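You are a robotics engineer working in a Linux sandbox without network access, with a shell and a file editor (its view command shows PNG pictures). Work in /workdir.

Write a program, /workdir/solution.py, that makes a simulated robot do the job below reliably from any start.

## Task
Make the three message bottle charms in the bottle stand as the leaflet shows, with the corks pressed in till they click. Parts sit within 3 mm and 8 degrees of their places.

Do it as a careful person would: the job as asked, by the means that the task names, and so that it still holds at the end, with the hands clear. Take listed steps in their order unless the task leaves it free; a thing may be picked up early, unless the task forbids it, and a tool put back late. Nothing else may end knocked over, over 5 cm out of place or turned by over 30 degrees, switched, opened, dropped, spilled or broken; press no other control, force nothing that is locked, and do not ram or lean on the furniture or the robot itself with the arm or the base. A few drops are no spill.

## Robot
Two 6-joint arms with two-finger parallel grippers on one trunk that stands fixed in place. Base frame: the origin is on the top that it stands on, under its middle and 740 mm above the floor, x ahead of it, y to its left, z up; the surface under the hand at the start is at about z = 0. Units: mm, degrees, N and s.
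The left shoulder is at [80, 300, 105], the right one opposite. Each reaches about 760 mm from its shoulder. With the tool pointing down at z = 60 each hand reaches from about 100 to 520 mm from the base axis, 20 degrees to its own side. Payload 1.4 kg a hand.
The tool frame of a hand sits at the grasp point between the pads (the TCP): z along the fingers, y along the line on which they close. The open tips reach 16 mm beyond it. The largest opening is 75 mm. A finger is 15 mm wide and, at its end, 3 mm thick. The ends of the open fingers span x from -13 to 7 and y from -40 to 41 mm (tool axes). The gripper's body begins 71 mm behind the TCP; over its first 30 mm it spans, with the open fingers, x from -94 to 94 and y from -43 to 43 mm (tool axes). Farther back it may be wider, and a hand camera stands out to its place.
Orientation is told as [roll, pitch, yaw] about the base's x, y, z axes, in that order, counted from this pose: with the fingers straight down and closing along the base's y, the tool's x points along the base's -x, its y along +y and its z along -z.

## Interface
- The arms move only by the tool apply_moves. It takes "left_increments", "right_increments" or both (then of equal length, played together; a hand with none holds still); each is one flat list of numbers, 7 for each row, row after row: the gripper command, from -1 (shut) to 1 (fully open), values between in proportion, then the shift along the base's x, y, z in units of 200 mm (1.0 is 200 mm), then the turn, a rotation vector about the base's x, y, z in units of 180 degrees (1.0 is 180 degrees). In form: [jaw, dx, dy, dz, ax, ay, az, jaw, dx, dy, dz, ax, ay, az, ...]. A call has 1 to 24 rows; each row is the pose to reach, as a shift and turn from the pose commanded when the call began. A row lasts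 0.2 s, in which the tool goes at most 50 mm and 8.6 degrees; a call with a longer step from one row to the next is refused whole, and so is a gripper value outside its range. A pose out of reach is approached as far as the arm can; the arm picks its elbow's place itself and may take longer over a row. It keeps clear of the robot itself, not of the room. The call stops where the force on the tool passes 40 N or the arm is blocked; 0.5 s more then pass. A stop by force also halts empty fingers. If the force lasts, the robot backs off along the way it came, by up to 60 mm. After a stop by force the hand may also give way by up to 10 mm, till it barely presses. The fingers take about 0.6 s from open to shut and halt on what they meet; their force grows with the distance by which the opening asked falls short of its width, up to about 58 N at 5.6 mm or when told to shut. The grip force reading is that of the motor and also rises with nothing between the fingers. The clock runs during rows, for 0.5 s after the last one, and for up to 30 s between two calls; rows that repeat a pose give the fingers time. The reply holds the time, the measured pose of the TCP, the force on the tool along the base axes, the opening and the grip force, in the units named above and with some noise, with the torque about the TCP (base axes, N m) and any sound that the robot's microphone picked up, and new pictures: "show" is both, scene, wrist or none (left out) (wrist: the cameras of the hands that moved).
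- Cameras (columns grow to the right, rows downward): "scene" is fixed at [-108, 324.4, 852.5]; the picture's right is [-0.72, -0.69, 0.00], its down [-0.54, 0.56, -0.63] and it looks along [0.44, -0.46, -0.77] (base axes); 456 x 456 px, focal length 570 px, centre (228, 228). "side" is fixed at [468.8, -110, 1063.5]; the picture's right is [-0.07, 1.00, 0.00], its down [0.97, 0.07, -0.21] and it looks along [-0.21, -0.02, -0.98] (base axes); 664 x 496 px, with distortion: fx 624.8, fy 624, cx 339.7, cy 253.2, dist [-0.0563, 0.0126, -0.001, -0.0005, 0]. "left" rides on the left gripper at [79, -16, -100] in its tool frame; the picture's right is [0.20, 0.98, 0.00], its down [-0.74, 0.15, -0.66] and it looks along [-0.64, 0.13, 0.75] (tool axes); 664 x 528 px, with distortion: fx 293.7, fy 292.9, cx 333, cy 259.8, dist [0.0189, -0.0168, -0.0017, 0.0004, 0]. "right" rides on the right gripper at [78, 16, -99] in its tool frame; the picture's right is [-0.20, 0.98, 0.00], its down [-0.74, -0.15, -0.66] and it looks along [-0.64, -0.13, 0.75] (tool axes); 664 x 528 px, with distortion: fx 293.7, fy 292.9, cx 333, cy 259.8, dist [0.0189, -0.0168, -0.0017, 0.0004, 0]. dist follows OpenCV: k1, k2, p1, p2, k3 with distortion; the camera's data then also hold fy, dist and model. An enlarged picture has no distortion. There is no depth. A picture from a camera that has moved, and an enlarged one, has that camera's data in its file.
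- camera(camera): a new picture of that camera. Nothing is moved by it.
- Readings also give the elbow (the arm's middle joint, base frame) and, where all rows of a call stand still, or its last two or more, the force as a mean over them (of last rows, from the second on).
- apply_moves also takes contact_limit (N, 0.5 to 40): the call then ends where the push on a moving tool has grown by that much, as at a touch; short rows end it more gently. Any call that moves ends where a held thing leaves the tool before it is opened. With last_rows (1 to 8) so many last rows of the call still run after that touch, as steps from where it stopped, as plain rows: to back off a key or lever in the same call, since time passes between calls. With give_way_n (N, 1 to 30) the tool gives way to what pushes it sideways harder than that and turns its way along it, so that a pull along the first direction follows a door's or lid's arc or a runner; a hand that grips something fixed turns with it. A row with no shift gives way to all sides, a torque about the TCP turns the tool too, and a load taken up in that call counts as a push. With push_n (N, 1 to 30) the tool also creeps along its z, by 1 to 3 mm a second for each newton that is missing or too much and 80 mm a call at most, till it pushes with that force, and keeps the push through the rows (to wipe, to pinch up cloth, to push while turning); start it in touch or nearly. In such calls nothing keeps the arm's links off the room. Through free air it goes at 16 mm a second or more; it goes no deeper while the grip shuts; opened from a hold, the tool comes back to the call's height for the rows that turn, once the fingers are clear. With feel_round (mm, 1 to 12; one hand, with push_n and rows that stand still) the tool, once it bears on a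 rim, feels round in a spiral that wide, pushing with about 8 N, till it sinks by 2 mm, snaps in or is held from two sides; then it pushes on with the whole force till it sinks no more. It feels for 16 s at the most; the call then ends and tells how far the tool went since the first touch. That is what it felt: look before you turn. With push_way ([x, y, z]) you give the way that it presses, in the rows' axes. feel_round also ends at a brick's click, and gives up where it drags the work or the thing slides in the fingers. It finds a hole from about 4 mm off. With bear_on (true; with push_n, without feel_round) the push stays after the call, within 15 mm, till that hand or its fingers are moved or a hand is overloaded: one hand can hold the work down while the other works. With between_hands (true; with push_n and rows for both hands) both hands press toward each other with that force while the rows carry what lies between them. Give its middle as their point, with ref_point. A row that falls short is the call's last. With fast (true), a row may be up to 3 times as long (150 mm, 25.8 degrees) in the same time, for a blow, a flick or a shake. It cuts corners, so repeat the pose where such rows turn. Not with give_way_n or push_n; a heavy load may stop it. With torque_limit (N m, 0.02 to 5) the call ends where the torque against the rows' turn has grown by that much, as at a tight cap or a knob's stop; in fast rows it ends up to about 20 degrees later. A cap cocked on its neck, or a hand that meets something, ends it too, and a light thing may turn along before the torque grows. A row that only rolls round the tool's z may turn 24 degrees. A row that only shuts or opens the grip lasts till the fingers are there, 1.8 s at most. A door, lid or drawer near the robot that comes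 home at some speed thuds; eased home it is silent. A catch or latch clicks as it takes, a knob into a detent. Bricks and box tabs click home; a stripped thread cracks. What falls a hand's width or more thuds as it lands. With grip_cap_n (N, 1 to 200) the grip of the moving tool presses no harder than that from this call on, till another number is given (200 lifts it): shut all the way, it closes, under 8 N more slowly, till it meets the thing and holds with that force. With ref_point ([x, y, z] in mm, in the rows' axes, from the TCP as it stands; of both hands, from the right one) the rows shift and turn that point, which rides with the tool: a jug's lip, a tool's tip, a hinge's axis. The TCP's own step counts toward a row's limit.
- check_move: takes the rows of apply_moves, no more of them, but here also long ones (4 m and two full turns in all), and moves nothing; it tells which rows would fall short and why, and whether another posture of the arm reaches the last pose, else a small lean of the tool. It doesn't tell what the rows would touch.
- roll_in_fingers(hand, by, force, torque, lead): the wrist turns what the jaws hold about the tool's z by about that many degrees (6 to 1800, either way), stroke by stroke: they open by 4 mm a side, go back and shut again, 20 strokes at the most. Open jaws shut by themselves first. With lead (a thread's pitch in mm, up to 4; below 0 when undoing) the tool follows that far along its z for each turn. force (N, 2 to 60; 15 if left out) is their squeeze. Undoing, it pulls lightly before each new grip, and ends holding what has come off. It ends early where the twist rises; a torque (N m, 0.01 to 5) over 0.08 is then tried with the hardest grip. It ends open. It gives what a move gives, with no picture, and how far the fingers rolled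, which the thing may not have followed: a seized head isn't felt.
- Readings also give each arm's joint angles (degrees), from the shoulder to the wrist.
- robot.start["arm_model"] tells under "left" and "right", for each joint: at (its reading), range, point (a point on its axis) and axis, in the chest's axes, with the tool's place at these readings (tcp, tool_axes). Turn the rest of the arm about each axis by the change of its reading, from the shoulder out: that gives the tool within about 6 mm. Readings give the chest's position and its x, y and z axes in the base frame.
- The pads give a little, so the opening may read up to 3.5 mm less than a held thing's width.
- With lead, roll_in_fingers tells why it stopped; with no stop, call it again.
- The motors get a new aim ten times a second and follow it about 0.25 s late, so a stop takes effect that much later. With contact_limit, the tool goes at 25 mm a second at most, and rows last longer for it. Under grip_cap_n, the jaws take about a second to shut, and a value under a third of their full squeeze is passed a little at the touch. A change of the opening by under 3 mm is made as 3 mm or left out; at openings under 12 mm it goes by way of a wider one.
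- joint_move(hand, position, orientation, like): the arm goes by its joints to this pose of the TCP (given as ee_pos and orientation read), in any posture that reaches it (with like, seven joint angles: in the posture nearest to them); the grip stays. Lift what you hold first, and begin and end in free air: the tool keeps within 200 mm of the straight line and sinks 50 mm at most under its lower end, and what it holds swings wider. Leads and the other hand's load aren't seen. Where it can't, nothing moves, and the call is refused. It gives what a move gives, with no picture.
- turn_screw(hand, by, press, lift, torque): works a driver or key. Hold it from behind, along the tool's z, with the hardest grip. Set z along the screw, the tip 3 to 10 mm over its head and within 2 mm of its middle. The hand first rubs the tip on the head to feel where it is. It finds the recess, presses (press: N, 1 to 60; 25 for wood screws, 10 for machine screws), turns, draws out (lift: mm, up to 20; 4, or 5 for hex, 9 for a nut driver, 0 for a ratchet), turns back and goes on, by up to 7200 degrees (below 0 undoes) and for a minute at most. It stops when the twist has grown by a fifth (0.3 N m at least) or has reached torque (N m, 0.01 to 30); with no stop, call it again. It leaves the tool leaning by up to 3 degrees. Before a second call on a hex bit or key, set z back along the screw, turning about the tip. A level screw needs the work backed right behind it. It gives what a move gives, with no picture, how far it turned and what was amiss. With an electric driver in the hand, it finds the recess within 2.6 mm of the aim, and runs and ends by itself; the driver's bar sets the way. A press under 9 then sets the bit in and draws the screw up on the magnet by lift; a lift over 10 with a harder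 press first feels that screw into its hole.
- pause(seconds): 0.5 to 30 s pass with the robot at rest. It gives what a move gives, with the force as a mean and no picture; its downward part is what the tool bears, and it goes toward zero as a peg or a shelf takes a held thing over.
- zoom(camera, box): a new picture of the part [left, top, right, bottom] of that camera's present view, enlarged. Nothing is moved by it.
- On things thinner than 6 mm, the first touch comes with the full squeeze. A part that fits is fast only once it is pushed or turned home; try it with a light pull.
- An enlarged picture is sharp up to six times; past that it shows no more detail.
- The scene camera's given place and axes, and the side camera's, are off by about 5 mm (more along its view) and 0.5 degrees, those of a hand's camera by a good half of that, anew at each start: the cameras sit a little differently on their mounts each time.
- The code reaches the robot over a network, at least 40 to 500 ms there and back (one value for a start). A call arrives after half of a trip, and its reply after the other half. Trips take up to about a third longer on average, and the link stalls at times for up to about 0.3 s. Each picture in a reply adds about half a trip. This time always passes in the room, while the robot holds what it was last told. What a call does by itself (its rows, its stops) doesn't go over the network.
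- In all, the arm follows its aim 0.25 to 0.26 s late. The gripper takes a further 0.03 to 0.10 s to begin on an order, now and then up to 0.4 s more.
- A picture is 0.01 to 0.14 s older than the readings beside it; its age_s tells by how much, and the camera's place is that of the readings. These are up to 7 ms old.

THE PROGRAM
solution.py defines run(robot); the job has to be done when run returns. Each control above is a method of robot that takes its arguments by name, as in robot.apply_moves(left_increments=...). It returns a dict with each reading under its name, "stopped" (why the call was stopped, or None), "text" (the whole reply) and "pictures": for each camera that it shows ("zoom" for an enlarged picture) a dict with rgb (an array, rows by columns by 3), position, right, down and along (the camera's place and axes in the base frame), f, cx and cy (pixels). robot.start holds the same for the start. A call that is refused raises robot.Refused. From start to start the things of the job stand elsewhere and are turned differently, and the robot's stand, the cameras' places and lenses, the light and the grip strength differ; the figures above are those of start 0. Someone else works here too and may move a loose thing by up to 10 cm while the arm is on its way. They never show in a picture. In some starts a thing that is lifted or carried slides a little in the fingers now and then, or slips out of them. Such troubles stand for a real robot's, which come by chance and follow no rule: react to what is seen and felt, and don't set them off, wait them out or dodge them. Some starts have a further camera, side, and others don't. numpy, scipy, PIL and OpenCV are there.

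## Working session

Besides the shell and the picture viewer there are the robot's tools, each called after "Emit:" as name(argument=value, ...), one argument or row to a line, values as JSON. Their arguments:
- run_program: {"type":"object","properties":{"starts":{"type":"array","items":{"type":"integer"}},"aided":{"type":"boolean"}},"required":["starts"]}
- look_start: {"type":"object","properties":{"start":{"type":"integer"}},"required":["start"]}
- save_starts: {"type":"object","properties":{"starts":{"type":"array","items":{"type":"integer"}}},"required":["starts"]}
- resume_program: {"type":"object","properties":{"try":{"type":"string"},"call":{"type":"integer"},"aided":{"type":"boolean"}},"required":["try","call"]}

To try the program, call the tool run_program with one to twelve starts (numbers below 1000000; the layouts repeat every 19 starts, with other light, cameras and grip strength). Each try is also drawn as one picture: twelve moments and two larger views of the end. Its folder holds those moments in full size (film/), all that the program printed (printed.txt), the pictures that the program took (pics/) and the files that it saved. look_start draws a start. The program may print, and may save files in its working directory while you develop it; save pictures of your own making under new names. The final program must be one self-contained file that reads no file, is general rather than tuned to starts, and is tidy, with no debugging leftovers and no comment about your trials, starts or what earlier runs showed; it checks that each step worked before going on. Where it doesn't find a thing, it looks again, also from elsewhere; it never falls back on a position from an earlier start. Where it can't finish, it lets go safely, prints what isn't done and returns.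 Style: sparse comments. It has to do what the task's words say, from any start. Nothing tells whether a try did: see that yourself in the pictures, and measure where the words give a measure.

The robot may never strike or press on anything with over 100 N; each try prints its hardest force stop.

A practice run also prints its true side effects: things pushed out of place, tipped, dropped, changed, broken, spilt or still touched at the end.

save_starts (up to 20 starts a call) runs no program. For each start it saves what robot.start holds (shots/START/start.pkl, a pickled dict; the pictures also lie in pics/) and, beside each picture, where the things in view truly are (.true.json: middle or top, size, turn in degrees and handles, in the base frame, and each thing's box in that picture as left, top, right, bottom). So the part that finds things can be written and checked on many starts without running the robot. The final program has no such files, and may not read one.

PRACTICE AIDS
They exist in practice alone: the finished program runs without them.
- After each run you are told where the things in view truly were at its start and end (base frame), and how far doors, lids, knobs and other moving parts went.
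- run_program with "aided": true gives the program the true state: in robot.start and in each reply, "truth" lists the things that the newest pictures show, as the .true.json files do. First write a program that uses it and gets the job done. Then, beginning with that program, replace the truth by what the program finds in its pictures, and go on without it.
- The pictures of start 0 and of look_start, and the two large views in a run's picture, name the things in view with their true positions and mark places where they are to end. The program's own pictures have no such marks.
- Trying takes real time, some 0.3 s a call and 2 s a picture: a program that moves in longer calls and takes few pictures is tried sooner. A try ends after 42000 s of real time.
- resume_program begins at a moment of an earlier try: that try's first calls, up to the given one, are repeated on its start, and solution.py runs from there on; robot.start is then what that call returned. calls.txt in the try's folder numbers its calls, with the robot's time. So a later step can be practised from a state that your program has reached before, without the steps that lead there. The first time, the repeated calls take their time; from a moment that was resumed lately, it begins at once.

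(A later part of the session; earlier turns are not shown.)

View /workdir/runs/058_start708/film.png

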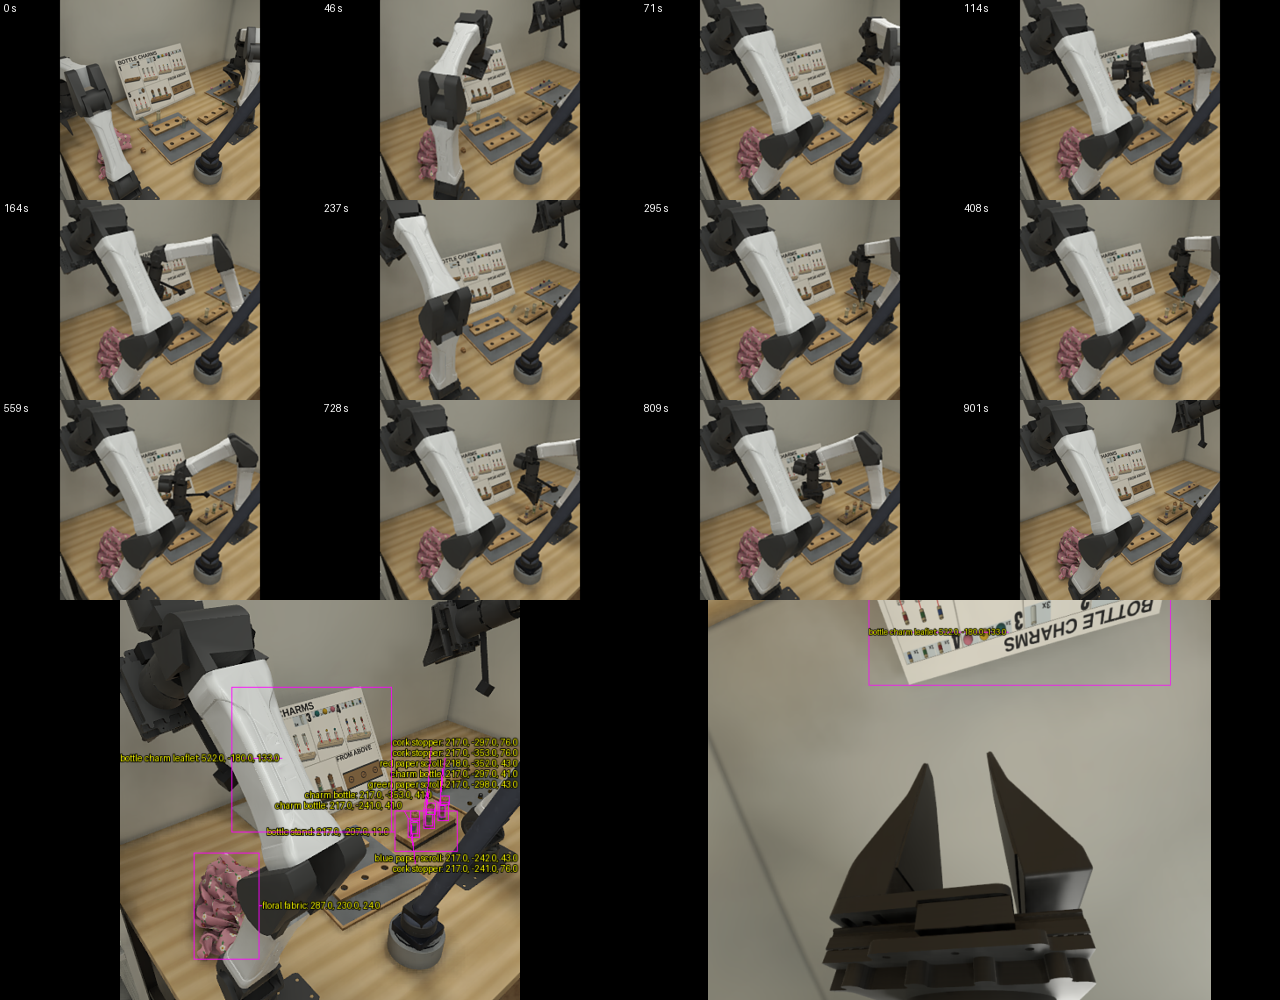

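```bash
cd /workdir && sed -n 600,1150p solution.py
```

```text
# By how many mm the edges seem to lie outside the true ones, and how much that varies.
BLOOM = {"bottle": (0.05, 0.03), "cork": (0.06, 0.03), "scroll": (0.0, 0.03), "pearl": (-0.1, 0.2)}


def ramp(x, zero, one):
    return np.clip((x - zero) / (one - zero), 0, 1)


def shades(rgb, gains, name):
    """Light, colour along the line from felt to wood, and colour across it; under glare only strong colours count."""
    r, g, b = np.moveaxis(np.log(np.maximum(rgb * gains, 0) + 4), -1, 0)
    across = (r - g - (g - b) * WOOD[0] / WOOD[1]) * (1 if name in CHROMA else ramp(rgb.max(-1), 253, 243))
    return np.stack([b, g - b, across], axis=-1).astype(np.float32)


def likeness(shade, name):
    """How much each pixel has of a material's or a colour's look, from 0 to 1."""
    along, across = shade[..., 1], shade[..., 2]
    if name == "cork":
        return (ramp(across + 0.12 * np.minimum(along, 0.45), 0.055, 0.11)
                * ramp(along, 0.1, 0.35) * ramp(across, 0.25, 0.17))
    if name == "bottle":
        return (ramp(across, 0.02, -0.07) * ramp(across, -0.2, -0.13)
                + ramp(across, 0.45, 0.25) * ramp(across, 0.1, 0.17))
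    if name == "brass":
        return ramp(across, -0.02, -0.12) * ramp(along, 0.35, 0.55)
    seen = np.stack([across + along * WOOD[0] / WOOD[1], along], axis=-1)
    want = np.array(CHROMA[name])
    share = seen @ want / (want @ want)
    astray = norm(seen - share[..., None] * want) / norm(want)
    return (ramp(share, *((0.42, 0.75) if name == "yellow" else (0.2, 0.65))) * ramp(astray, 0.45, 0.25)
            * ramp(share, 2.0, 1.6) * (ramp(across, -0.08, -0.18) if name == "yellow" else 1))


class Patch(View):
    """The part of a view round a point, looked at squarely and at a set number of pixels per mm."""

    def __init__(self, view, point, half, scale):
        away = norm(point - view.eye)
        n = int(half * scale)
        R = Rotation.align_vectors([point - view.eye], [view.T[:3, 2]])[0].as_matrix() @ view.T[:3, :3]
        self.T, self.scale, self.f = pose(R, view.eye), scale, away * scale
        self.c, self.size = np.array([n, n], float), np.array([2 * n + 1] * 2)
        self.grain = away / view.f
        H = np.array([[view.f, 0, view.c[0]], [0, view.f, view.c[1]], [0, 0, 1]]) @ view.T[:3, :3].T @ R
        H = H @ np.array([[1, 0, -n], [0, 1, -n], [0, 0, self.f]])
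        shrink = 0.4 / (self.grain * scale)
        rgb = cv2.GaussianBlur(view.rgb, (0, 0), shrink) if shrink > 0.6 else view.rgb
        flags = dict(dsize=tuple(self.size.tolist()), flags=cv2.INTER_LINEAR | cv2.WARP_INVERSE_MAP)
        self.rgb = cv2.warpPerspective(rgb, H, borderMode=cv2.BORDER_REPLICATE, **flags)
        self.free = cv2.warpPerspective(view.free, H, **flags)
        self.gains = view.gains

    def shade(self, blur, name=None):
        return shades(cv2.GaussianBlur(self.rgb, (0, 0), blur * self.scale), self.gains, name)

    def layers(self, name, blur):
        shade = self.shade(blur, name)
        own = np.interp(shade[..., 2], *GLASS) if name == "bottle" else likeness(shade, name)
        return np.dstack([shade, own]).astype(np.float32)


@functools.lru_cache(None)
def rings(solid, step=7.5):
    return np.vstack([bearing(np.arange(0, 360, step)) * r + EZ * z for z, r in solid])


def silhouette(view, T, solid):
    """The corners of a solid's outline, in its own frame and in the picture."""
    own = rings(solid)
    uv = view.pixels(move(T, own))
    order = cv2.convexHull(uv.astype(np.float32), returnPoints=False)[:, 0]
    return own[order], uv[order]


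def region(patch, T, solids, grow=0.0):
    """Mask of some solids, grown by some mm."""
    mask = np.zeros(patch.size[::-1], np.uint8)
    for solid in solids:
        cv2.fillConvexPoly(mask, np.round(silhouette(patch, T, solid)[1] * 16).astype(np.int32), 1, cv2.LINE_8, 4)
    n = 2 * int(abs(grow) * patch.scale + 0.5) + 1
    return (cv2.dilate if grow > 0 else cv2.erode)(mask, cv2.getStructuringElement(cv2.MORPH_ELLIPSE, (n, n))) > 0


def edge_points(patch, T, sort, shape, spacing):
    """Points on one edge in the part's frame and in the picture, with their outward normals there."""
    if sort in ("outline", "sides"):
        own, uv = (np.vstack([a, a[:1]]) for a in silhouette(patch, T, shape))
        run = np.r_[0, np.cumsum(norm(np.diff(uv, axis=0)))]
        at = np.linspace(0, run[-1], int(run[-1] / patch.scale / spacing), endpoint=False) + 0.01
        k = np.searchsorted(run, at) - 1
        if sort == "sides":
            at, k = (a[own[k, 2] != own[k + 1, 2]] for a in (at, k))
        t = ((at - run[k]) / (run[k + 1] - run[k]))[:, None]
        n = unit(uv[k + 1] - uv[k])[:, ::-1] * (1, -1)
        return own[k] * (1 - t) + own[k + 1] * t, uv[k] * (1 - t) + uv[k + 1] * t, n
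    z, r, up = shape
    out = bearing(np.arange(0, 360, math.degrees(spacing / r)))
    sight = unit(move(inv(T), patch.eye) - out * r - EZ * z)
    facing = (sight * out).sum(1)
    out = out[{"band": facing > 0.15, "face": sight[:, 2] * up > 0.25,
               "inner": (facing < -0.3) & (sight[:, 2] > 0.4)}[sort]]
    own, away = out * r + EZ * z, out if sort == "face" else EZ * up
    return (own, *image_normals(patch, move(T, own), np.cross(EZ, out) @ T[:3, :3].T, away @ T[:3, :3].T))


def part_edges(patch, T, kind, shaded=False):
    """All edges of a kind of part: own points, pixels, normals and weights."""
    rows = []
    for sort, shape, covers, spacing, weights in EDGES[kind]:
        own, uv, n = edge_points(patch, T, sort, shape, min(spacing, 2.0) if shaded else spacing)
        if shaded or (sort == "face" and T[2, 2] < 0.6):
            weights = (0, 0, 1.0) if weights[1] else (0.4, 0, 1.0) if kind == "pearl" else weights
        keep = np.ones(len(uv), bool)
        for cover in covers:
            corners = silhouette(patch, T, cover)[1]
            sides = unit(np.roll(corners, -1, axis=0) - corners)[:, ::-1] * (1, -1)
            keep &= (uv @ sides.T - (corners * sides).sum(1)).max(1) > 0.3 * patch.scale
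        rows.append(np.hstack([own, uv, n, np.broadcast_to(weights, own.shape)])[keep])
    return np.split(np.vstack(rows), [3, 5, 7], axis=1)


def edge_strength(layers, uv, n, weights, width):
    """How well the picture steps as expected at uv, which may have a further axis of places to try."""
    step = sample(layers, uv - n[:, None] * width) - sample(layers, uv + n[:, None] * width)
    contrast = np.sqrt((step[..., 0] / 0.3) ** 2 + (step[..., 1] / 0.13) ** 2 + (step[..., 2] / 0.12) ** 2)
    own, light, any_ = weights.T[..., None]
    return own * np.tanh(step[..., 3] / 1.5) * 1.6 + light * step[..., 0] + any_ * 1.5 * np.tanh(contrast / 1.5)


def along_axis(axis, like=np.eye(3)):
    """The frame like a given one whose z is the axis."""
    return Rotation.align_vectors([axis], [like[:, 2]])[0].as_matrix() @ like


def spread(mm, degrees):
    return np.diag(np.square(np.r_[np.broadcast_to(mm, 3), np.broadcast_to(degrees, 3)]).astype(float))


def shifted(T, six):
    return pose(rot(six[3:]) @ T[:3, :3], T[:3, 3] + six[:3])


class Part:
    """A loose part with its pose T, and that pose's covariance P."""

    def __init__(self, kind, colour, T, P=None):
        self.kind, self.colour, self.T = kind, colour, T
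        self.P = spread(2, 5) if P is None else P
        self.score, self.home, self.view, self.shaded = 0.0, None, None, False
        self.sure, self.tries = False, 0

    def __str__(self):
        return f"{self.colour} {self.kind}" if self.colour else self.kind

    @property
    def place(self):
        return self.T[:3, 3]

    @property
    def axis(self):
        return self.T[:3, 2]

    @property
    def radius(self):
        return max(r for _, r in SOLIDS[self.kind][0])

    @property
    def reach(self):
        return max(math.hypot(*pair) for solid in SOLIDS[self.kind] for pair in solid)

    @property
    def look(self):
        return self.colour or self.kind

    def points(self):
        """Points on the surface, in the part's own frame."""
        return np.vstack([rings(solid[::len(solid) // 5 + 1], 30) for solid in SOLIDS[self.kind]]
                         + [rings(((0, self.radius),), 30)])

    def width(self, grasp):
        """The size between the pads, with the part at a pose in the tool's frame."""
        return self.depth(EZ) + self.depth(-EZ) if abs(grasp[1, 2]) > 0.7 else 2 * self.radius

    def depth(self, axis):
        """How far the part reaches below its middle with its axis so."""
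        return max(r * norm(axis[:2]) - z * axis[2] for solid in SOLIDS[self.kind] for z, r in solid)

    def distance(self, pts):
        own = move(inv(self.T), pts)
        if self.kind == "pearl":
            return norm(own) - self.radius
        d = np.array([[norm(own[..., :2]) - max(r for _, r in solid),
                       np.maximum(solid[0][0] - own[..., 2], own[..., 2] - solid[-1][0])]
                      for solid in SOLIDS[self.kind]])
        return (np.hypot(*np.maximum(d, 0).swapaxes(0, 1)) + np.minimum(d.max(1), 0)).min(0)

    def slide(self, view, poses, reach):
        """Slides the part's edges over a view, for each of some poses; gives the best scores and places."""
        middle = np.mean([T[:3, 3] for T in poses], axis=0)
        patch = Patch(view, middle, self.reach + reach + max(norm(T[:3, 3] - middle) for T in poses) + 8, 2.5)
        layers, scores, places = patch.layers(self.look, 0.6), [], []
        offsets = grid(*[np.arange(-int(reach), int(reach) + 0.5)] * 2)
        offsets = offsets[norm(offsets) <= reach + 0.5]
        for T in poses:
            _, uv, n, weights = part_edges(patch, T, self.kind, self.shaded)
            keep = slice(None, None, len(uv) // 80 + 1)
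            tried = uv[keep, None] + offsets * patch.scale
            seen = patch.sees(tried)
            score = (np.tanh(edge_strength(layers, tried, n[keep], weights[keep], patch.scale)) * seen).sum(0)
            score = score / (0.7 * seen.sum(0) + 0.3 * len(seen) + 1e-6)
            scores.append(score.max())
            aside = patch.T[:3, :2] @ offsets[score.argmax()]
            places.append(T[:3, 3] + aside * norm(T[:3, 3] - view.eye) / norm(middle - view.eye))
        return np.array(scores), np.array(places)

    def agreement(self, view, T):
        return self.slide(view, [T], 1)[0][0]

    def evidence(self, view, poses, qualities):
        """What speaks for each of some poses; a bottle seen end on has fewer edges to its credit."""
        gains = np.asarray(qualities) - 0.25
        if self.kind != "bottle":
            return gains
        patch = Patch(view, poses[0][:3, 3], 4, 2.5)
        body = np.array([(part_edges(patch, T, self.kind)[0][:, 2] < 23).sum() for T in poses])
        return gains * (50 + body) / 120

    def fit(self, view, prior, P, start=None):
        """Fits the edges closely; gives the share that matched, the pose and its covariance."""
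        start = prior if start is None else start
        patch = Patch(view, start[:3, 3], self.reach + 9, 7.0)
        x = np.r_[start[:3, 3] - prior[:3, 3], rotvec(start[:3, :3] @ prior[:3, :3].T), 0.0]
        bloom, doubt = BLOOM[self.kind]
        information = np.linalg.inv(np.block([[P, np.zeros((6, 1))],
                                              [np.zeros((1, 6)), (doubt + 0.6 * patch.grain) ** 2]]))
        finest, share, H = max(0.28, 1.3 * patch.grain), 0.0, information
        for reach, width in ((1.8, max(0.6, finest)), (1.0, max(0.45, finest)), (0.6, finest)):
            layers = patch.layers(self.look, 0.55 * width)
            steps = np.linspace(-1, 1, 15) * (reach + width / 2)
            for _ in range(3):
                T = shifted(prior, x[:6])
                own, uv, n, weights = part_edges(patch, T, self.kind, self.shaded)
                line = uv[:, None] + n[:, None] * steps[:, None] * patch.scale
                seen = patch.sees(line).all(1)
                if seen.sum() < 12:
                    return 0.0, prior, P
                strength = sum(edge_strength(layers, line + d * n[:, None, ::-1] * (1, -1), n, weights,
                                             width * patch.scale)
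                               for d in (-2.5, 0, 2.5)) / 3
                r, height = peak(strength * (1 - 0.3 * (steps / steps[-1]) ** 2), steps)
                r, trust = r - x[6] - bloom, ramp(height, 0.15, 0.6) * seen
                J = slope(lambda d: (patch.pixels(move(shifted(T, d), own)) * n).sum(1) / patch.scale, np.zeros(6))[1]
                J = np.column_stack([J, np.ones(len(J))])
                w = trust / (1 + (r / (0.3 * reach)) ** 2) / (0.2 + patch.grain) ** 2
                H = J.T @ (J * w[:, None]) + information
                x = x + np.linalg.solve(H, J.T @ (w * r) - information @ x)
                if not norm(prior[:3, 3] + x[:3] - start[:3, 3]) < 30:
                    return 0.0, prior, P
                share = (trust * (np.abs(r) < 0.2 + 0.6 * patch.grain)).sum() / (0.8 * seen.sum() + 0.2 * len(seen))
        return share, shifted(prior, x[:6]), np.linalg.inv(H)[:6, :6]

    def colouring(self, view, T):
        """How much of the part's face has its colour, and how mottled it is."""
        patch = Patch(view, T[:3, 3], self.reach + 4, 3.0)
        near_end = ((7, 6), (15, 6)) if (view.eye - T[:3, 3]) @ T[:3, 2] > 0 else ((-15, 6), (-7, 6))
        shown, hiding = {"bottle": ([BORE], [COLLAR]), "cork": ([HEAD, SHANK], []),
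                         "scroll": ([BAND], [near_end]), "pearl": ([BALL], [])}[self.kind]
        margin = -1.5 if self.kind == "cork" else -0.8
        inside = region(patch, T, shown, margin) & ~region(patch, T, hiding, 0.5) & (patch.free > 0)
        if inside.sum() < 40:
            return 0.0, 0.0
        mottle = np.abs(patch.shade(0.4)[..., 0] - patch.shade(1.2)[..., 0])
        return likeness(patch.shade(0.5, self.look), self.look)[inside].mean(), np.median(mottle[inside])

    def marks(self, view, T):
        """From -1 to 1: whether a cork's eyelet or a bottle's collar shows where it should, and a pearl has no hole."""
        patch = Patch(view, T[:3, 3], self.reach + 5, 4.0)
        eye = move(inv(T), view.eye)
        if self.kind == "bottle":
            side, shade = 10 * bearing(heading(eye) + np.arange(-60, 61, 8.0)), patch.shade(0.3)
            uv = [patch.pixels(move(T, np.vstack([side + EZ * (z + d) for d in (-1.3, 0, 1.3)]))) for z in (26.5, 20)]
            if min(patch.sees(a).mean() for a in uv) < 0.3:
                return 0.0
            if unit(eye)[2] > 0.8:
                return 1.0
            collar, glass = (np.median(sample(shade, a)[patch.sees(a)], axis=0) for a in uv)
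            return ramp(collar[0] - glass[0], -0.1, 0.25) + ramp(abs(collar[1] - 0.13), 0.15, 0.06) - 1
        if self.kind == "pearl":
            light = cv2.GaussianBlur(patch.rgb.max(-1), (0, 0), 2)[region(patch, T, [BALL], -1.8) & (patch.free > 0)]
            return ramp(np.percentile(light, 5) / np.percentile(light, 70), 0.35, 0.65) - 1 if len(light) else 0.0
        if self.kind == "scroll":
            return 0.0
        brass = patch.layers("brass", 0.2)[..., 3] * patch.free
        due = region(patch, T, [EYELET], 0.7) & (patch.free > 0)
        if eye[2] < 0:
            due &= ~region(patch, T, [HEAD], -0.7)
        found, astray, area = (a.sum() / patch.scale ** 2 for a in (brass[due], brass[~due], due))
        return (min(found, 6) - min(astray, 6) - np.clip(0.25 * (area - 22) - found, 0, 6)) / 6

    def axes(self, across=None):
        """Directions that the axis may have, within a plane if its normal is given."""
        if self.kind == "pearl":
            return EZ[None]
        level, step = (4, 7) if self.kind == "bottle" else (10, 25)
        rows = [EZ[None], -EZ[None], bearing(np.arange(0, 360, level))]
        for rise in np.radians(np.arange(step, 80, step)):
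            ring = bearing(np.linspace(0, 360, int(360 / step * math.cos(rise)), endpoint=False)) * math.cos(rise)
            rows += [ring + EZ * math.sin(rise), ring - EZ * math.sin(rise)]
        axes = np.vstack(rows)
        keep = axes[:, 2] >= (0 if self.kind == "scroll" else -1)
        if across is not None:
            keep[2:] &= np.abs(axes[2:] @ unit(across)) < 0.14
        return axes[keep]

    def unlikely(self, T):
        """A toll on poses in which the part would have to lean on something."""
        rise = abs(T[2, 2])
        if self.kind == "bottle":
            return (0.08 < rise < 0.998) * (0.04 + 0.12 * rise)
        return (0.08 < rise < 0.99) * 0.04

    def refit(self, view, T, P, start):
        """Like fit, but with a quality from 0 to 1 that also counts the part's marks."""
        share, T, P = self.fit(view, T, P, start)
        return (share + self.agreement(view, T)) / 2 + 0.1 * self.marks(view, T), T, P

    def weigh(self, view, start, prior, earlier):
        """Fits a pose in a view, with the depth from an earlier one; gives (evidence, quality, pose, covariance)."""
        quality, T, P = self.refit(view, start, prior, start)
        total = max(self.evidence(view, [T], [quality])[0], 0.05)
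        if earlier is not None:
            loose = P + spread(1.0, 0.5)
            second, there, tight = self.refit(earlier, T, loose, pose(T[:3, :3], self.slide(earlier, [T], 7)[1][0]))
            total += max(self.evidence(earlier, [there], [second])[0], 0.05)
            gain = P @ np.linalg.inv(loose)
            both = shifted(T, gain @ np.r_[there[:3, 3] - T[:3, 3], rotvec(there[:3, :3] @ T[:3, :3].T)])
            if second > 0.35 and self.agreement(view, both) > self.agreement(view, T) - 0.1:
                T, P = both, P + gain @ (tight - loose) @ gain.T
        return total - self.unlikely(T), quality, T, P

    def locate(self, view, poses, reach, prior, earlier=None):
        """The best of some poses in a view, as (quality, pose, covariance)."""
        scores, places = self.slide(view, poses, reach)
        tried, fits = [], [(-9.0, 0.0, poses[0], prior)]
        for k in np.argsort([self.unlikely(T) for T in poses] - self.evidence(view, poses, scores)):
            distinct = all(angle(poses[k][:3, 2], other) > 22 for other in tried)
            if len(tried) < 5 and distinct and scores[k] > 0.5 * scores.max():
                tried.append(poses[k][:3, 2])
                fits.append(self.weigh(view, pose(poses[k][:3, :3], places[k]), prior, earlier))
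        T = max(fits, key=lambda fit: fit[0])[2]
        if self.kind == "bottle" and abs(T[2, 2]) < 0.5:
            ends = [pose(along_axis(bearing(heading(T[:3, 2]) + 180 + a)), T[:3, 3]) for a in range(-6, 7, 2)]
            scores, places = self.slide(view, ends, 5)
            fits.append(self.weigh(view, pose(ends[scores.argmax()][:3, :3], places[scores.argmax()]), prior, earlier))
        if self.kind == "bottle" and 0.88 < T[2, 2] < 0.9995:
            upright = pose(along_axis(EZ, T[:3, :3]), move(T, EZ * 29) - EZ * 29)
            fits.append(self.weigh(view, upright, spread(5, 0.7), earlier))
        return max(fits, key=lambda fit: fit[0])[1:]

    def plausible(self, view, T, quality):
        colour, mottle = self.colouring(view, T)
        if self.kind == "bottle":
            return quality > (0.38 if colour > 0.45 else 0.6 if colour > 0.26 or T[2, 2] > 0.6 else 0.78)
        if self.kind == "cork":
            return quality > 0.45 and colour > 0.45 and mottle > 0.022
        return quality > (0.55 if self.kind == "pearl" else 0.45) and colour > 0.45 and self.marks(view, T) > -0.55

    def shows_inside(self, view):
        """Whether a pearl's colour or a scroll's spiral shows in the middle of a bottle seen from above."""
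        patch = Patch(view, self.place, 3.2, 8.0)
        pearls = [colour for colour in PEARLS if likeness(patch.shade(0.3, colour), colour).mean() > 0.4]
        if self.kind == "pearl":
            return self.colour in pearls
        return not pearls and np.median(np.abs(patch.shade(0.12)[..., 0] - patch.shade(0.6)[..., 0])) > 0.02

    def eyelet(self, view):
        """A cork's pose with x in the plane of its eyelet, and how clearly that shows."""
        patch = Patch(view, move(self.T, EZ * EYELET_Z), 7, 10.0)
        brass = patch.layers("brass", 0.12)[..., 3]
        around, yaws, scores = np.radians(np.arange(0, 360, 10))[:, None], np.arange(0, 180, 1.5), []
        for yaw in yaws:
            loop = move(self.T, EZ * EYELET_Z + EYELET_RADIUS * (np.cos(around) * bearing(yaw) + np.sin(around) * EZ))
            drawn = np.zeros(patch.size, np.float32)
            cv2.polylines(drawn, [np.round(patch.pixels(loop) * 16).astype(np.int32)], True, 1.0, 13, cv2.LINE_8, 4)
            overlap = cv2.matchTemplate(brass, drawn[15:-15, 15:-15], cv2.TM_CCORR).max()
            scores.append(2 * overlap / (drawn.sum() + brass.sum()))
        scores = np.array(scores)
        weight = np.maximum(scores - (0.85 * scores.max() + 0.15 * scores.min()), 0)
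        return self.T @ pose(turn(EZ, heading(weight @ bearing(2 * yaws)) / 2)), scores.max()


# ---------------------------------------------------------------- spotting parts

def summits(image, least, apart):
    """Row and column of the local maxima, highest first."""
    top = np.argwhere((image >= cv2.dilate(image, np.ones((apart, apart)))) & (image > least))
    kept = []
    for at in top[np.argsort(-image[tuple(top.T)])][:200]:
        if all(norm(at - other) > apart * 0.7 for other in kept):
            kept.append(at)
    return kept[:12]


def pink_mask(view):
    return (likeness(shades(view.rgb, view.gains, "pink"), "pink") > 0.5).astype(np.uint8) * view.free


def cloth_mask(view):
    """Where the floral fabric is in a wide picture."""
    count, labels, stats, _ = cv2.connectedComponentsWithStats(pink_mask(view))
    per_pixel = (view.eye[2] / view.f) ** 2
    mask = np.isin(labels, [k for k in range(1, count) if stats[k, 4] * per_pixel > 700]).astype(np.uint8)
    return cv2.morphologyEx(mask, cv2.MORPH_CLOSE, cv2.getStructuringElement(cv2.MORPH_ELLIPSE, (13, 13)))


def cloth_moved(before, after, point):
    """Whether the fabric's pattern round a point differs between two pictures from the same place."""
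    span = np.arange(-70, 71.0)
    pts, seen, masks = (point * (1, 1, 0) + grid(span, span, [12])).reshape(len(span), -1, 3), True, []
    for view in (before, after):
        masks.append(sample(pink_mask(view) * cloth_mask(view), view.pixels(pts)))
        seen = seen & view.sees(view.pixels(pts))
    change = ((masks[0] != masks[1]) & seen).astype(np.uint8)
    return cv2.morphologyEx(change, cv2.MORPH_OPEN, np.ones((4, 4))).sum() > 350


class Cloth:
    """The space that the fabric may fill: what no picture has shown to be free of it."""
    LOW, STEP, SIZE = np.array([100.0, -750.0, 3.0]), 6.0, (100, 210, 13)

    def __init__(self):
        self.cells = self.LOW + self.STEP * grid(*map(np.arange, self.SIZE))
        self.pro, self.con, self.field = np.zeros(len(self.cells)), np.zeros(len(self.cells)), None

    def carve(self, view):
        uv = view.pixels(self.cells)
        k = np.flatnonzero(view.sees(uv) & (unit(self.cells - view.eye)[:, 2] < -0.45))
        j, i = np.round(uv[k]).astype(int).T
        inside = cv2.dilate(cloth_mask(view), np.ones((3, 3)))[i, j]
        self.pro[k] += inside
        self.con[k] += 1 - inside
        self.field = None

    def distance(self, pts):
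        if self.field is None:
            filled = np.cumprod((self.pro > 4 * self.con).reshape(self.SIZE), axis=2) > 0
            self.field = np.full(self.SIZE, 99.0)
            if filled.any():
                self.field = self.STEP * (ndimage.distance_transform_edt(~filled)
                                          - ndimage.distance_transform_edt(filled))
                self.field -= np.sign(self.field) * self.STEP / 2
        at = (pts - self.LOW) / self.STEP
        above = np.maximum(at[:, 2] - self.SIZE[2] + 1, 0) * self.STEP
        return ndimage.map_coordinates(self.field, at.T, order=1, mode="nearest") + above


def bars(glass, cloth):
    """For each pixel of a picture from above, how well a lying bottle fits there, and its direction."""
    span, size = np.arange(-36, 37.0, 2), glass.shape[::-1]
    around, yaws, scores = np.dstack([*np.meshgrid(span, span), np.zeros((37, 37))]), np.arange(0, 180, 7.5), []
    glass, maybe = (cv2.resize(image.astype(np.float32), None, fx=0.5, fy=0.5, interpolation=cv2.INTER_AREA)
                    for image in (glass, glass + 0.25 * cloth))
    for yaw in yaws:
        x, y, _ = np.abs(np.moveaxis(around @ turn(EZ, yaw), -1, 0))
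        bar, beside = (x < 25) & (y < 7), (x < 36) & (y < 15) & ((x > 28) | (y > 10))
        scores.append(cv2.filter2D(maybe, -1, np.float32(bar / bar.sum()))
                      - cv2.filter2D(glass, -1, np.float32(beside / beside.sum())))
    return (cv2.resize(np.max(scores, axis=0), size),
            cv2.resize(yaws[np.argmax(scores, axis=0)], size, interpolation=cv2.INTER_NEAREST))


def spot(view, looks, middle, half):
    """Places round a point of a wide picture that may show a part: (strength, look, point, direction of its length)."""
    low = np.maximum(middle[:2] - half, (90, -860))
    high = np.maximum(np.minimum(middle[:2] + half, (720, 420)), low + 80)
    rgb, valid, pts = view.from_above(low, high, 1.0, 15.0)
    valid &= (norm(pts - view.eye) < 540) & (unit(pts - view.eye)[..., 2] < -0.52)
    shade = {bright: shades(rgb, view.gains, name) for bright, name in ((True, "pink"), (False, None))}
    cloth = sample(cv2.dilate(cloth_mask(view), np.ones((5, 5))), view.pixels(pts)) > 0
    found = []
    for look in looks:
        own = (likeness(shade[look in CHROMA], look) * (valid & ~cloth)).astype(np.float32)
        if look == "bottle":
            best, yaws = bars(own, cloth)
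            found += [(best[i, j], look, pts[i, j], bearing(yaws[i, j])) for i, j in summits(best * valid, 0.3, 17)]
        else:
            blob = cv2.GaussianBlur(own, (0, 0), 3.5) - 0.5 * cv2.GaussianBlur(own, (0, 0), 12)
            found += [(blob[i, j], look, pts[i, j], None)
                      for i, j in summits(blob, 0.45 if look == "cork" else 0.22, 17)]
    if "bottle" in looks:
        rgb, valid, pts = view.from_above(low, high, 1.0, 62.0)
        light = np.log(rgb[..., 2] + 4)

        def at(offset):
            return cv2.warpAffine(light, np.c_[np.eye(2), -offset[:2]], light.shape[::-1],
                                  borderMode=cv2.BORDER_REPLICATE)

        ring = sum(np.clip(at(9.3 * d) - np.maximum(at(6.3 * d), at(12.3 * d)), -0.1, 0.2)
                   for d in bearing(np.arange(0, 360, 22.5))) / 3.2
        ring *= valid & (norm(pts - view.eye) < 500) & (unit(pts - view.eye)[..., 2] < -0.6)
        found += [(ring[i, j] + 0.2, "bottle", pts[i, j], EZ) for i, j in summits(ring, 0.35, 17)]
    return sorted(found, key=lambda item: -item[0])


# ---------------------------------------------------------------- arms

def slab(*sections):
    """Corners of a solid given by sections (z, x from, x to, y from, y to)."""
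    return np.array([(x, y, z) for z, x0, x1, y0, y1 in sections for x in (x0, x1) for y in (y0, y1)], float)


def skin(corners, step):
    """Points along the edges and across the faces of a solid of two sections."""
    a, b, c = (np.linspace(0, 1, int(norm(corners[k] - corners[0]) / step) + 2) for k in (4, 2, 1))
    t = grid(a, b, c)
    t = t[((t == 0) | (t == 1)).any(1)]
    weights = np.prod([np.where(grid([0, 1], [0, 1], [0, 1])[:, k], t[:, k:k + 1], 1 - t[:, k:k + 1])
                       for k in range(3)], axis=0)
    return weights @ corners


# A finger's sections, with y counted outward from its pad.
FINGER = [(16, -6, 6.5, 0, 3), (6, -15.5, 7, 0, 5), (-10, -30.5, 7, 0, 8.5), (-34, -54, 7.5, 0, 19),
          (-52, -95, 8, 0, 27), (-68, -96, 8, 0, 27)]
BODY = [slab((-64, -94, 8, -43, 43), (-86, -94, 8, -43, 43)), slab((-86, -90, -14, -28, 28), (-175, -72, -14, -28, 28))]
FULL_OPENING = 75.0
SOFTNESS = 1.1  # mm by which the tool gives way to a newton
PARKED = np.array([0, -25, -28, 80, 0, 0.0])


def fingers(opening):
    solids = [slab(a, b) + (0, opening / 2, 0) for a, b in zip(FINGER, FINGER[1:])]
    return solids + [solid * (1, -1, 1) for solid in solids]


@functools.lru_cache(None)
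def hand_points(opening, fine):
    if not fine:
        return np.unique(np.vstack(fingers(opening) + BODY), axis=0)
    return np.unique(np.vstack([skin(solid, 5 if solid[:, 2].min() >= -20 else 14) for solid in fingers(opening)]
                               + [skin(solid, 20) for solid in BODY]).round(1), axis=0)


# Balls on the wrist and the forearm, as (link, centre with all joints at zero, radius).
ARM_BALLS = ([(3, (339, 0, z), 42) for z in (470, 500)] + [(3, (300, 0, 440), 42), (2, (265, 0, 429), 48)]
             + [(2, (x, 0, 429), 38) for x in (80, 140, 200)] + [(2, (20, 0, 369), 60)])
UPPER_BALLS = [(1, (20, 0, z), 42) for z in (170, 235, 300)] + [(0, (10, 0, 40), 70), (0, (10, 0, 100), 52)]


class Arm:
```

```bash
cd /workdir && ls runs/058_start708/pics | head -30; cat runs/058_start708/pics/$(ls runs/058_start708/pics | grep zoom | grep json | head -1); sed -n 1,30p runs/058_start708/calls.txt | cut -c1-200
```

```text
000_left.json
000_left.png
000_right.json
000_right.png
000_scene.json
000_scene.png
000_side.json
000_side.png
004_right.json
004_right.png
007_right.json
007_right.png
009_right.json
009_right.png
012_right.json
012_right.png
014_right.json
014_right.png
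018_right.json
018_right.png
024_left.json
024_left.png
027_left.json
027_left.png
029_left.json
029_left.png
032_left.json
032_left.png
036_right.json
036_right.png
{"position": [164.5, -453.3, 288.6], "right": [0.2115, 0.8832, -0.4185], "down": [0.7684, 0.1143, 0.6296], "along": [0.604, -0.4548, -0.6545], "f": 1748.0, "cx": 652.8, "cy": 599.1, "age_s": 0.022}1 3.8 s apply_moves
2 9.1 s apply_moves
3 9.2 s camera
4 15.2 s apply_moves
5 15.4 s camera
6 18.6 s apply_moves
7 18.8 s camera
8 24.6 s apply_moves
9 24.8 s camera
10 27.5 s apply_moves
11 27.6 s camera
12 33.3 s apply_moves
13 36.1 s apply_moves
14 36.2 s camera
15 40.1 s apply_moves
16 45.9 s apply_moves
17 48.2 s apply_moves
18 48.4 s camera
19 52.0 s apply_moves
20 52.2 s camera
21 56.5 s apply_moves
22 56.7 s camera
23 59.4 s apply_moves
24 59.5 s camera
25 65.7 s apply_moves
26 68.8 s apply_moves
27 68.9 s camera
28 70.0 s zoom
29 70.5 s zoom
30 71.1 s zoom
```

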